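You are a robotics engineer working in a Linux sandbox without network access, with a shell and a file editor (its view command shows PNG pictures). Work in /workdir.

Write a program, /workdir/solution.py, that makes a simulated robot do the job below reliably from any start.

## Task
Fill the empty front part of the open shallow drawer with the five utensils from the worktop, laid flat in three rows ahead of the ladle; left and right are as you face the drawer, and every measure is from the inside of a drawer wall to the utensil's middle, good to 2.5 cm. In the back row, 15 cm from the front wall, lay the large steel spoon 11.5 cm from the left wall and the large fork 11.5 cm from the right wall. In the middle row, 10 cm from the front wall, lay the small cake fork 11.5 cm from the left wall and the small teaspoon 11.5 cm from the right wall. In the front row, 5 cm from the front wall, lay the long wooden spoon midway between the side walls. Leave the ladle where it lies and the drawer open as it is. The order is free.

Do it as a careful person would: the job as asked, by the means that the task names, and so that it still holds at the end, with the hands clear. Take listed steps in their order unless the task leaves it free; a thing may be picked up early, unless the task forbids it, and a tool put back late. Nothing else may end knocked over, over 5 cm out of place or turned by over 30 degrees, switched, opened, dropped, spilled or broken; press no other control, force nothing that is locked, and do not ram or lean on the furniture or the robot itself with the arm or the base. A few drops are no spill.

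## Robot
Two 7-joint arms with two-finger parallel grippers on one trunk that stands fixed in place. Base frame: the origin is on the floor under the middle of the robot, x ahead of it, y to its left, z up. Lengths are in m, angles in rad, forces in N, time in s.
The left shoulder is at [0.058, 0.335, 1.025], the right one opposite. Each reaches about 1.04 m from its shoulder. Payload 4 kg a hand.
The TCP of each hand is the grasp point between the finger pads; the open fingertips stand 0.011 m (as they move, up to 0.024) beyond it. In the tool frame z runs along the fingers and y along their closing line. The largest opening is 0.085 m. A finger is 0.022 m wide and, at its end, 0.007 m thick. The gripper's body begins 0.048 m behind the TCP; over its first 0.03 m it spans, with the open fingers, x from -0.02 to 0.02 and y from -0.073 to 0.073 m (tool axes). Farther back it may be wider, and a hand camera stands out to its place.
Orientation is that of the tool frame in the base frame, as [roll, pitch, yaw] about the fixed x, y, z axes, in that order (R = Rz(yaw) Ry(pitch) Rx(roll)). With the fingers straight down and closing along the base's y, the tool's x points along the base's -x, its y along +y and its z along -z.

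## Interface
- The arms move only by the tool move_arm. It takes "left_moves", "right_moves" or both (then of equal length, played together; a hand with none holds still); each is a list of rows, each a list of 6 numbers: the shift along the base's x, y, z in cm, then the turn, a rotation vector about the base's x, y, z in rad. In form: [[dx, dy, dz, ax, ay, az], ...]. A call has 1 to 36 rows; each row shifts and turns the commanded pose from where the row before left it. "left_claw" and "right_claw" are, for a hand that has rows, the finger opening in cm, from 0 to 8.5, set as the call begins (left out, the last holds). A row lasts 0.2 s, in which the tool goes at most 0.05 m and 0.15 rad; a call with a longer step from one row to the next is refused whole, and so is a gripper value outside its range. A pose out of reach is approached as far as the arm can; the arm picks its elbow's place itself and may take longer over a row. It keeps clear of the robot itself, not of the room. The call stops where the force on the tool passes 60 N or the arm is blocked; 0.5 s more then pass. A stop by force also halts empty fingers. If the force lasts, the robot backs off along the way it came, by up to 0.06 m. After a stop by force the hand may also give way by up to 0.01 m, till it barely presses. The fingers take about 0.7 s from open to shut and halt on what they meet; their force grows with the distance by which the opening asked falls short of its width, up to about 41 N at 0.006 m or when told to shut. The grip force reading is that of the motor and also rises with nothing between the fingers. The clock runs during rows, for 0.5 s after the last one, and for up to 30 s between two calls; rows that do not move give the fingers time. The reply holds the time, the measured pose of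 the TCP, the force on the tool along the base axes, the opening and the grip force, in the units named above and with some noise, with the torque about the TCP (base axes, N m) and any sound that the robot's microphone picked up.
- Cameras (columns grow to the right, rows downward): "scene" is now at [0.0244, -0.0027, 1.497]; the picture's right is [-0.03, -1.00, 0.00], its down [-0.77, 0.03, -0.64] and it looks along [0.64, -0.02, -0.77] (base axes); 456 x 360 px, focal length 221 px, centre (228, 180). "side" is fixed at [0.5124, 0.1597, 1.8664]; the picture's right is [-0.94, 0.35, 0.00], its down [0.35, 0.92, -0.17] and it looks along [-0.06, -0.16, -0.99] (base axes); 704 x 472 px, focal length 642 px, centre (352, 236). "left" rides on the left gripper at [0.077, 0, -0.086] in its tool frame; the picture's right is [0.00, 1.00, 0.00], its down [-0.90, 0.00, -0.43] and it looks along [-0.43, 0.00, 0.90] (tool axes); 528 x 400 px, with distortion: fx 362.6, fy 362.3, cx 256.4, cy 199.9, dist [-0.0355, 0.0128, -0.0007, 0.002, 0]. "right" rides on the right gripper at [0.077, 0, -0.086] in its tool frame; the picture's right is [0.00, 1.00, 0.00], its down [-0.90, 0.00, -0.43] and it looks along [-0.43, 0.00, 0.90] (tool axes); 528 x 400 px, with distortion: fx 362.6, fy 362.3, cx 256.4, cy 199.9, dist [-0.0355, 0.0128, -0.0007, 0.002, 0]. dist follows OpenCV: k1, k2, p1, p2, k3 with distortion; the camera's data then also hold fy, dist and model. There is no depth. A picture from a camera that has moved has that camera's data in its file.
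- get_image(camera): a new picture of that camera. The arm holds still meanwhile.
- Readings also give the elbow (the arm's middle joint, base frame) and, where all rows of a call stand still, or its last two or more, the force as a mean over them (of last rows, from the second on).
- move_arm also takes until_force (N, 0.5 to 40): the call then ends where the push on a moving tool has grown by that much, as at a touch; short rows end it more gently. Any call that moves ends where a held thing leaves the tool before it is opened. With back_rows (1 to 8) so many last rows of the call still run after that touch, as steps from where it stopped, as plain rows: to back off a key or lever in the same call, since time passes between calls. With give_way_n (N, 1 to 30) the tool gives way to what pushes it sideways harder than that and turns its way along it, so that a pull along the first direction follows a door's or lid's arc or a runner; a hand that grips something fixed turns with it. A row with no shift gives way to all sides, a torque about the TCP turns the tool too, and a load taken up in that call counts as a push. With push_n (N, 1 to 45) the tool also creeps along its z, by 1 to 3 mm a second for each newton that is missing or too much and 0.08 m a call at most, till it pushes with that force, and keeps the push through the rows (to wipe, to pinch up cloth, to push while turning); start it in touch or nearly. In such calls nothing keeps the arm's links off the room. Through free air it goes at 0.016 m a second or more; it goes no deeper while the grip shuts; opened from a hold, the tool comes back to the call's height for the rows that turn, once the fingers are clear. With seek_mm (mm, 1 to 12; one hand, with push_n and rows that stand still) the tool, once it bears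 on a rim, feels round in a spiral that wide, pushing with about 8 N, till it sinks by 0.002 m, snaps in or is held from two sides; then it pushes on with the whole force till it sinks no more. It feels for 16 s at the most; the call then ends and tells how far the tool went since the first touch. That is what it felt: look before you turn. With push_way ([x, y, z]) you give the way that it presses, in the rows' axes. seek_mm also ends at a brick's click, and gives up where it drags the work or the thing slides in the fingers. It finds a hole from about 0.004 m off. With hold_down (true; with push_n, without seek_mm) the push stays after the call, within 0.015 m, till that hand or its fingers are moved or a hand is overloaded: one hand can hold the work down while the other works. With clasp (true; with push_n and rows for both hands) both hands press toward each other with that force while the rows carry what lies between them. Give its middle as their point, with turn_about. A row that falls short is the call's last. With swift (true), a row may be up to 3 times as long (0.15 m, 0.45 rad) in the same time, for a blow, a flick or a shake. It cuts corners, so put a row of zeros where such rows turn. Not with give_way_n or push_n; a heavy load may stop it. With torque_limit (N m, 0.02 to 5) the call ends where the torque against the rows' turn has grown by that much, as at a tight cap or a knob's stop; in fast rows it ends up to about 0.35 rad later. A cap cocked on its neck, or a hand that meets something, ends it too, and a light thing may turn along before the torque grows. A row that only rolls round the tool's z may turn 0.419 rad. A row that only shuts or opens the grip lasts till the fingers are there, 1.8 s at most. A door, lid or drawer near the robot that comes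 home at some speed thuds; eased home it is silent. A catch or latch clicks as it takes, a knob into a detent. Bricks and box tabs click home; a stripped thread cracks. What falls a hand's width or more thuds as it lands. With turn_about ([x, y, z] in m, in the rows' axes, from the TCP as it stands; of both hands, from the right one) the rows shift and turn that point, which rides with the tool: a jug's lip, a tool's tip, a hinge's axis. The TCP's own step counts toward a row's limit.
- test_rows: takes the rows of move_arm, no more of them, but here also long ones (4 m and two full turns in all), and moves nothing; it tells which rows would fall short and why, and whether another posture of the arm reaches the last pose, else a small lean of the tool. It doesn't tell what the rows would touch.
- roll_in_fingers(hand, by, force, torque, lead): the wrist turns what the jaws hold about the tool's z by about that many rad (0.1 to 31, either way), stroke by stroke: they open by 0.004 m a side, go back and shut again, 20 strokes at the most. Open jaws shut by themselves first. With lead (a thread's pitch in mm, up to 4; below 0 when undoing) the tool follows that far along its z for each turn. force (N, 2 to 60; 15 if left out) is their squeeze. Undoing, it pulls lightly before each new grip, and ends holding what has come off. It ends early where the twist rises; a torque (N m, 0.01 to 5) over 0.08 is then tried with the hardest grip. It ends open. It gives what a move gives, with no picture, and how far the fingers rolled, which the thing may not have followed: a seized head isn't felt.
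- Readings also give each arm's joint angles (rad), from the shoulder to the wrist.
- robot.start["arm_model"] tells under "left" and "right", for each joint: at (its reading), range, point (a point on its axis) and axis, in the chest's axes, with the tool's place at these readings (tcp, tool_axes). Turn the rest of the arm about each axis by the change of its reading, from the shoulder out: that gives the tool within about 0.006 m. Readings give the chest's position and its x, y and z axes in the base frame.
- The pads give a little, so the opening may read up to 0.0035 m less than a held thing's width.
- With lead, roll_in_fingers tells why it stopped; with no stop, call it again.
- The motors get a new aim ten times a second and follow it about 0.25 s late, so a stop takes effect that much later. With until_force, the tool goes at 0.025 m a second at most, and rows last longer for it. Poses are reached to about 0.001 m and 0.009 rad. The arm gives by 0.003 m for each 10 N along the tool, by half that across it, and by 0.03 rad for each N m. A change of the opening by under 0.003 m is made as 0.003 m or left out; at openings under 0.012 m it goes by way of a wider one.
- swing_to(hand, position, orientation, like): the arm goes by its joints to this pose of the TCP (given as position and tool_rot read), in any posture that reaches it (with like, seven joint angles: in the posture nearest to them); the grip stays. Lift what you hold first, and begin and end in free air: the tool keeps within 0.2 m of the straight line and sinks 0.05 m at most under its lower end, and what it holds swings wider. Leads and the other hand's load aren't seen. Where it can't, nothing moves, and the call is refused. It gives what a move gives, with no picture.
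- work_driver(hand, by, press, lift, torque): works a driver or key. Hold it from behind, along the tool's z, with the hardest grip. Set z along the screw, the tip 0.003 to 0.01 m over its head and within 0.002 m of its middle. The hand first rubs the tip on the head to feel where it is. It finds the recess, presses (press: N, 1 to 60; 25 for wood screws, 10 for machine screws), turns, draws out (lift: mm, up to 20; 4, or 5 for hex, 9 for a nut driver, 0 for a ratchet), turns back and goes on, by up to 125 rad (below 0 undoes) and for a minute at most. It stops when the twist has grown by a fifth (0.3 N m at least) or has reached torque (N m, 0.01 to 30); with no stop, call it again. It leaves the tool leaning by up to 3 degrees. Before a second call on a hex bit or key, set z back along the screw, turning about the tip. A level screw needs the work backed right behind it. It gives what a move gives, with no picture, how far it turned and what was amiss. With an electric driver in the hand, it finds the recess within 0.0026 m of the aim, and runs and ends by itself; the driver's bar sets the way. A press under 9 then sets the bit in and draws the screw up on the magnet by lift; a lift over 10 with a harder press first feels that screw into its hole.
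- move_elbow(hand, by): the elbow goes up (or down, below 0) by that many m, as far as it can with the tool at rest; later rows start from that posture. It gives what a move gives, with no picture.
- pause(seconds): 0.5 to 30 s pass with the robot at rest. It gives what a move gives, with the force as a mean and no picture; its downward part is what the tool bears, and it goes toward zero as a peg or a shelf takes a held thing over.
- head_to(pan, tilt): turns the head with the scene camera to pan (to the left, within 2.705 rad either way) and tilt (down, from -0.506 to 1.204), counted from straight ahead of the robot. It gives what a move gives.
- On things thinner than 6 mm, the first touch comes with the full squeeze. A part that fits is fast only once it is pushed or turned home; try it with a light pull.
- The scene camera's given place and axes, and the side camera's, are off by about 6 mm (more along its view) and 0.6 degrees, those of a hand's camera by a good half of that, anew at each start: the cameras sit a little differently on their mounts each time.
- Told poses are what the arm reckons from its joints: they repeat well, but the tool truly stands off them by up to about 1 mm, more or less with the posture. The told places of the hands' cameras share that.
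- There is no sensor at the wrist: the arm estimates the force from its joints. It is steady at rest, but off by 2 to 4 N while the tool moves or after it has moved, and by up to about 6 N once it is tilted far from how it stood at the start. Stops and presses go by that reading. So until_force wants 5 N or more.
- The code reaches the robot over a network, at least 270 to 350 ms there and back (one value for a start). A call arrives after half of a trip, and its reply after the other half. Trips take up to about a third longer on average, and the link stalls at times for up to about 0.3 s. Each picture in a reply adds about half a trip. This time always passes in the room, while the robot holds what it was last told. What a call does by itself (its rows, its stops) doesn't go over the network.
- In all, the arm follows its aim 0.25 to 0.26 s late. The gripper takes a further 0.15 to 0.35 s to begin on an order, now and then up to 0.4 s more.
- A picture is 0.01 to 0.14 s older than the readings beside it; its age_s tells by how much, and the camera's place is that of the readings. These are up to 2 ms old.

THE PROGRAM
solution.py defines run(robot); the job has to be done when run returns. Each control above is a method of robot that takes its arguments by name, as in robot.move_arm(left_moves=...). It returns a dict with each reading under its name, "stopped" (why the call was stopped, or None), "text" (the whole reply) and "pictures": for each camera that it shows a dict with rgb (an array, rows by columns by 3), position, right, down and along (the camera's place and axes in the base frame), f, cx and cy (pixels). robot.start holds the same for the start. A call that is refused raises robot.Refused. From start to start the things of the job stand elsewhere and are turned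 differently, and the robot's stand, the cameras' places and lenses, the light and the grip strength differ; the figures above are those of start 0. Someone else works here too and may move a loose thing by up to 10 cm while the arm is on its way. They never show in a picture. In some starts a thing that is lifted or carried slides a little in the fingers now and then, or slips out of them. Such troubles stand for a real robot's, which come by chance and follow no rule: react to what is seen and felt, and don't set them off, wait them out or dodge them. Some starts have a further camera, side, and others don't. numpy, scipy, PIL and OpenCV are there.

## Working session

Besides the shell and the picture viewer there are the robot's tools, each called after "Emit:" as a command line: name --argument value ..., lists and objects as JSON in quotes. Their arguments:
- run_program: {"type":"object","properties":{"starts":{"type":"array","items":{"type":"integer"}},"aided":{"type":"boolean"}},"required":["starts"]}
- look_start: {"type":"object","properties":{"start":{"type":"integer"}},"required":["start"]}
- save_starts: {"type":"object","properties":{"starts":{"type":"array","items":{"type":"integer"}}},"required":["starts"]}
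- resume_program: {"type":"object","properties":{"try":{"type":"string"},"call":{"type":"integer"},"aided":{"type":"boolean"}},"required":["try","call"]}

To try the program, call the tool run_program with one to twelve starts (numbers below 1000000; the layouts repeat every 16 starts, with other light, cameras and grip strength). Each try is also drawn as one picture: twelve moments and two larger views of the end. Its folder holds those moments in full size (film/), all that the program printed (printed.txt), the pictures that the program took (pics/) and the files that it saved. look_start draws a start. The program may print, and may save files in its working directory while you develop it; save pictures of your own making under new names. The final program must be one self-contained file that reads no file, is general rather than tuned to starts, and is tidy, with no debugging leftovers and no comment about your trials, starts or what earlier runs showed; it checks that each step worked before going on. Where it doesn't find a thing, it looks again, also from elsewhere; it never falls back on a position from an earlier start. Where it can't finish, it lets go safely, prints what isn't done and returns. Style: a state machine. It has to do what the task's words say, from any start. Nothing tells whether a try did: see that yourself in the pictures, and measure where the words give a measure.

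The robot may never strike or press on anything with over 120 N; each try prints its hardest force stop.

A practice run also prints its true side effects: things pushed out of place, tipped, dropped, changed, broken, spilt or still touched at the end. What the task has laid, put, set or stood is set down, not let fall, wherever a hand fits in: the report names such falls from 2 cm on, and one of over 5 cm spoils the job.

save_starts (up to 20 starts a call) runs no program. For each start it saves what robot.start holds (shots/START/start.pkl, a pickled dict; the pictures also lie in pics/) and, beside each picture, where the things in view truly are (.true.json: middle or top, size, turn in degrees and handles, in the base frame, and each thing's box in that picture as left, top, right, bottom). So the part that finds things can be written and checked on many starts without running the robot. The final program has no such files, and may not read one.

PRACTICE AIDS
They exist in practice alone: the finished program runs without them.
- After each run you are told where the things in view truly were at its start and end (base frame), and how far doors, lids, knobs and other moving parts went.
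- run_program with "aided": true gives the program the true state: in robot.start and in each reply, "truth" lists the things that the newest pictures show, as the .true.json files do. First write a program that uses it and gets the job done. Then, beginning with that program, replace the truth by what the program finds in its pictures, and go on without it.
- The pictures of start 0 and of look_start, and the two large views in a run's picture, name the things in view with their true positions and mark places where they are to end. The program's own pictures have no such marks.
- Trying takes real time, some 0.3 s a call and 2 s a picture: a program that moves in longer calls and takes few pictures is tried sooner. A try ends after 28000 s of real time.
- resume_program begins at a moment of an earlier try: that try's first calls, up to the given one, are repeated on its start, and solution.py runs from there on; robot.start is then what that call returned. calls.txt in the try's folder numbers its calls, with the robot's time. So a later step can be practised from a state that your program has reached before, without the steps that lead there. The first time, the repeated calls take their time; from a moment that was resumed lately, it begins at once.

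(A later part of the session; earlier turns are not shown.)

```bash
cd /workdir && cmp solution.py /tmp/solution_v039.py && echo same && wc -l solution.py && python3 -m py_compile solution.py && echo ok && grep -n -i -E "truth|DEV|spy|open\(|pickle|imwrite|\.save\(" solution.py | head; ls runs | tail -15
```

```text
same
1533 solution.py
ok
1240:    def is_open(self, utensil):
1248:        return not any(self.is_open(other.utensil) and self.kitchen.in_the_way(other, utensil)
1330:        if not self.is_open(self.utensil):
038_start409
038_start410
038_start411
039_start508
039_start509
039_start510
039_start511
039_start512
039_start513
039_start514
039_start515
039_start516
039_start517
039_start518
039_start519
```

View /workdir/runs/039_start515/film.png

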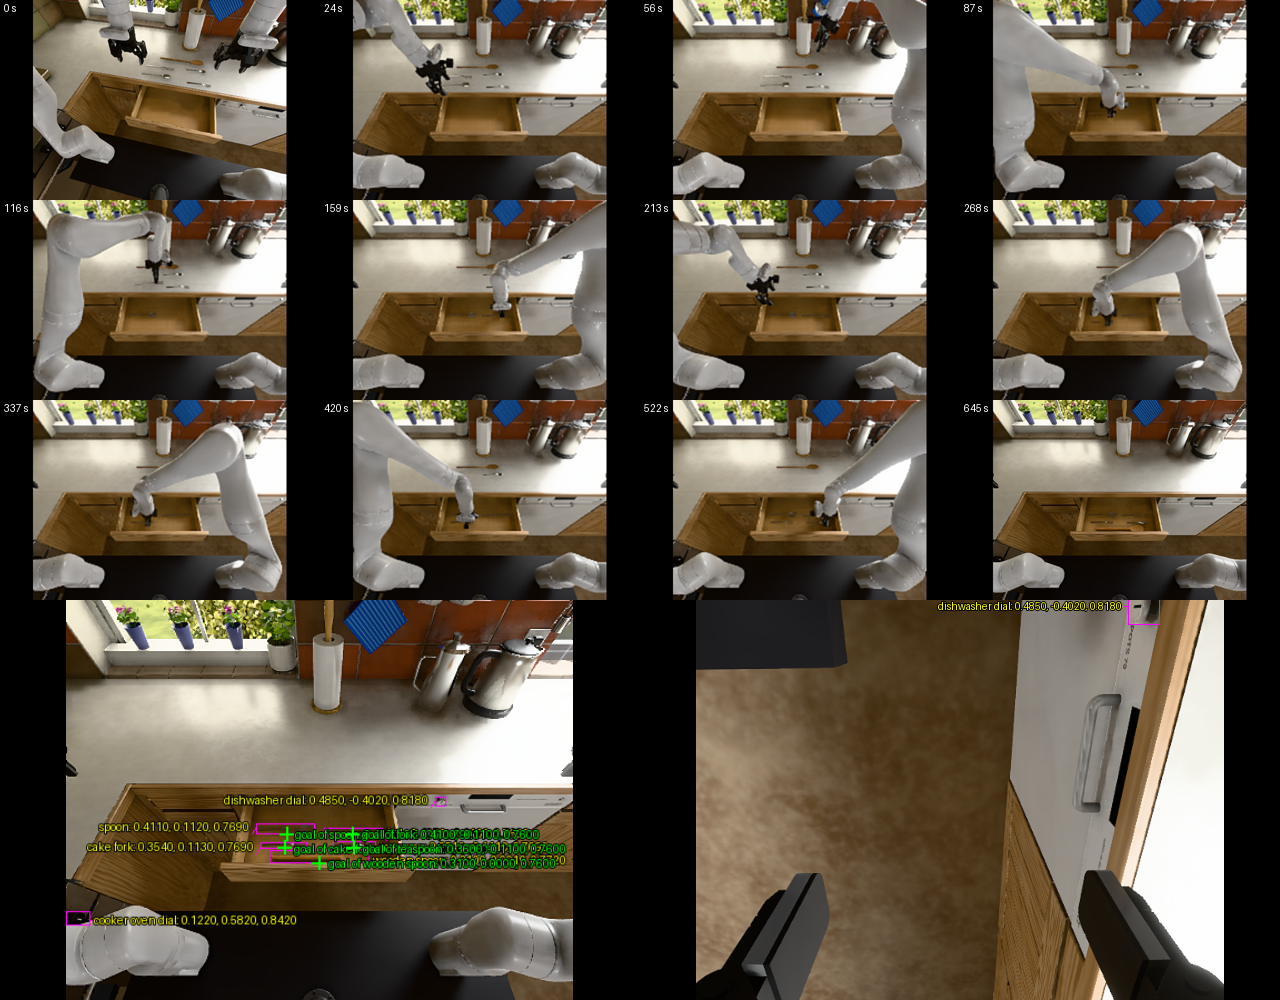

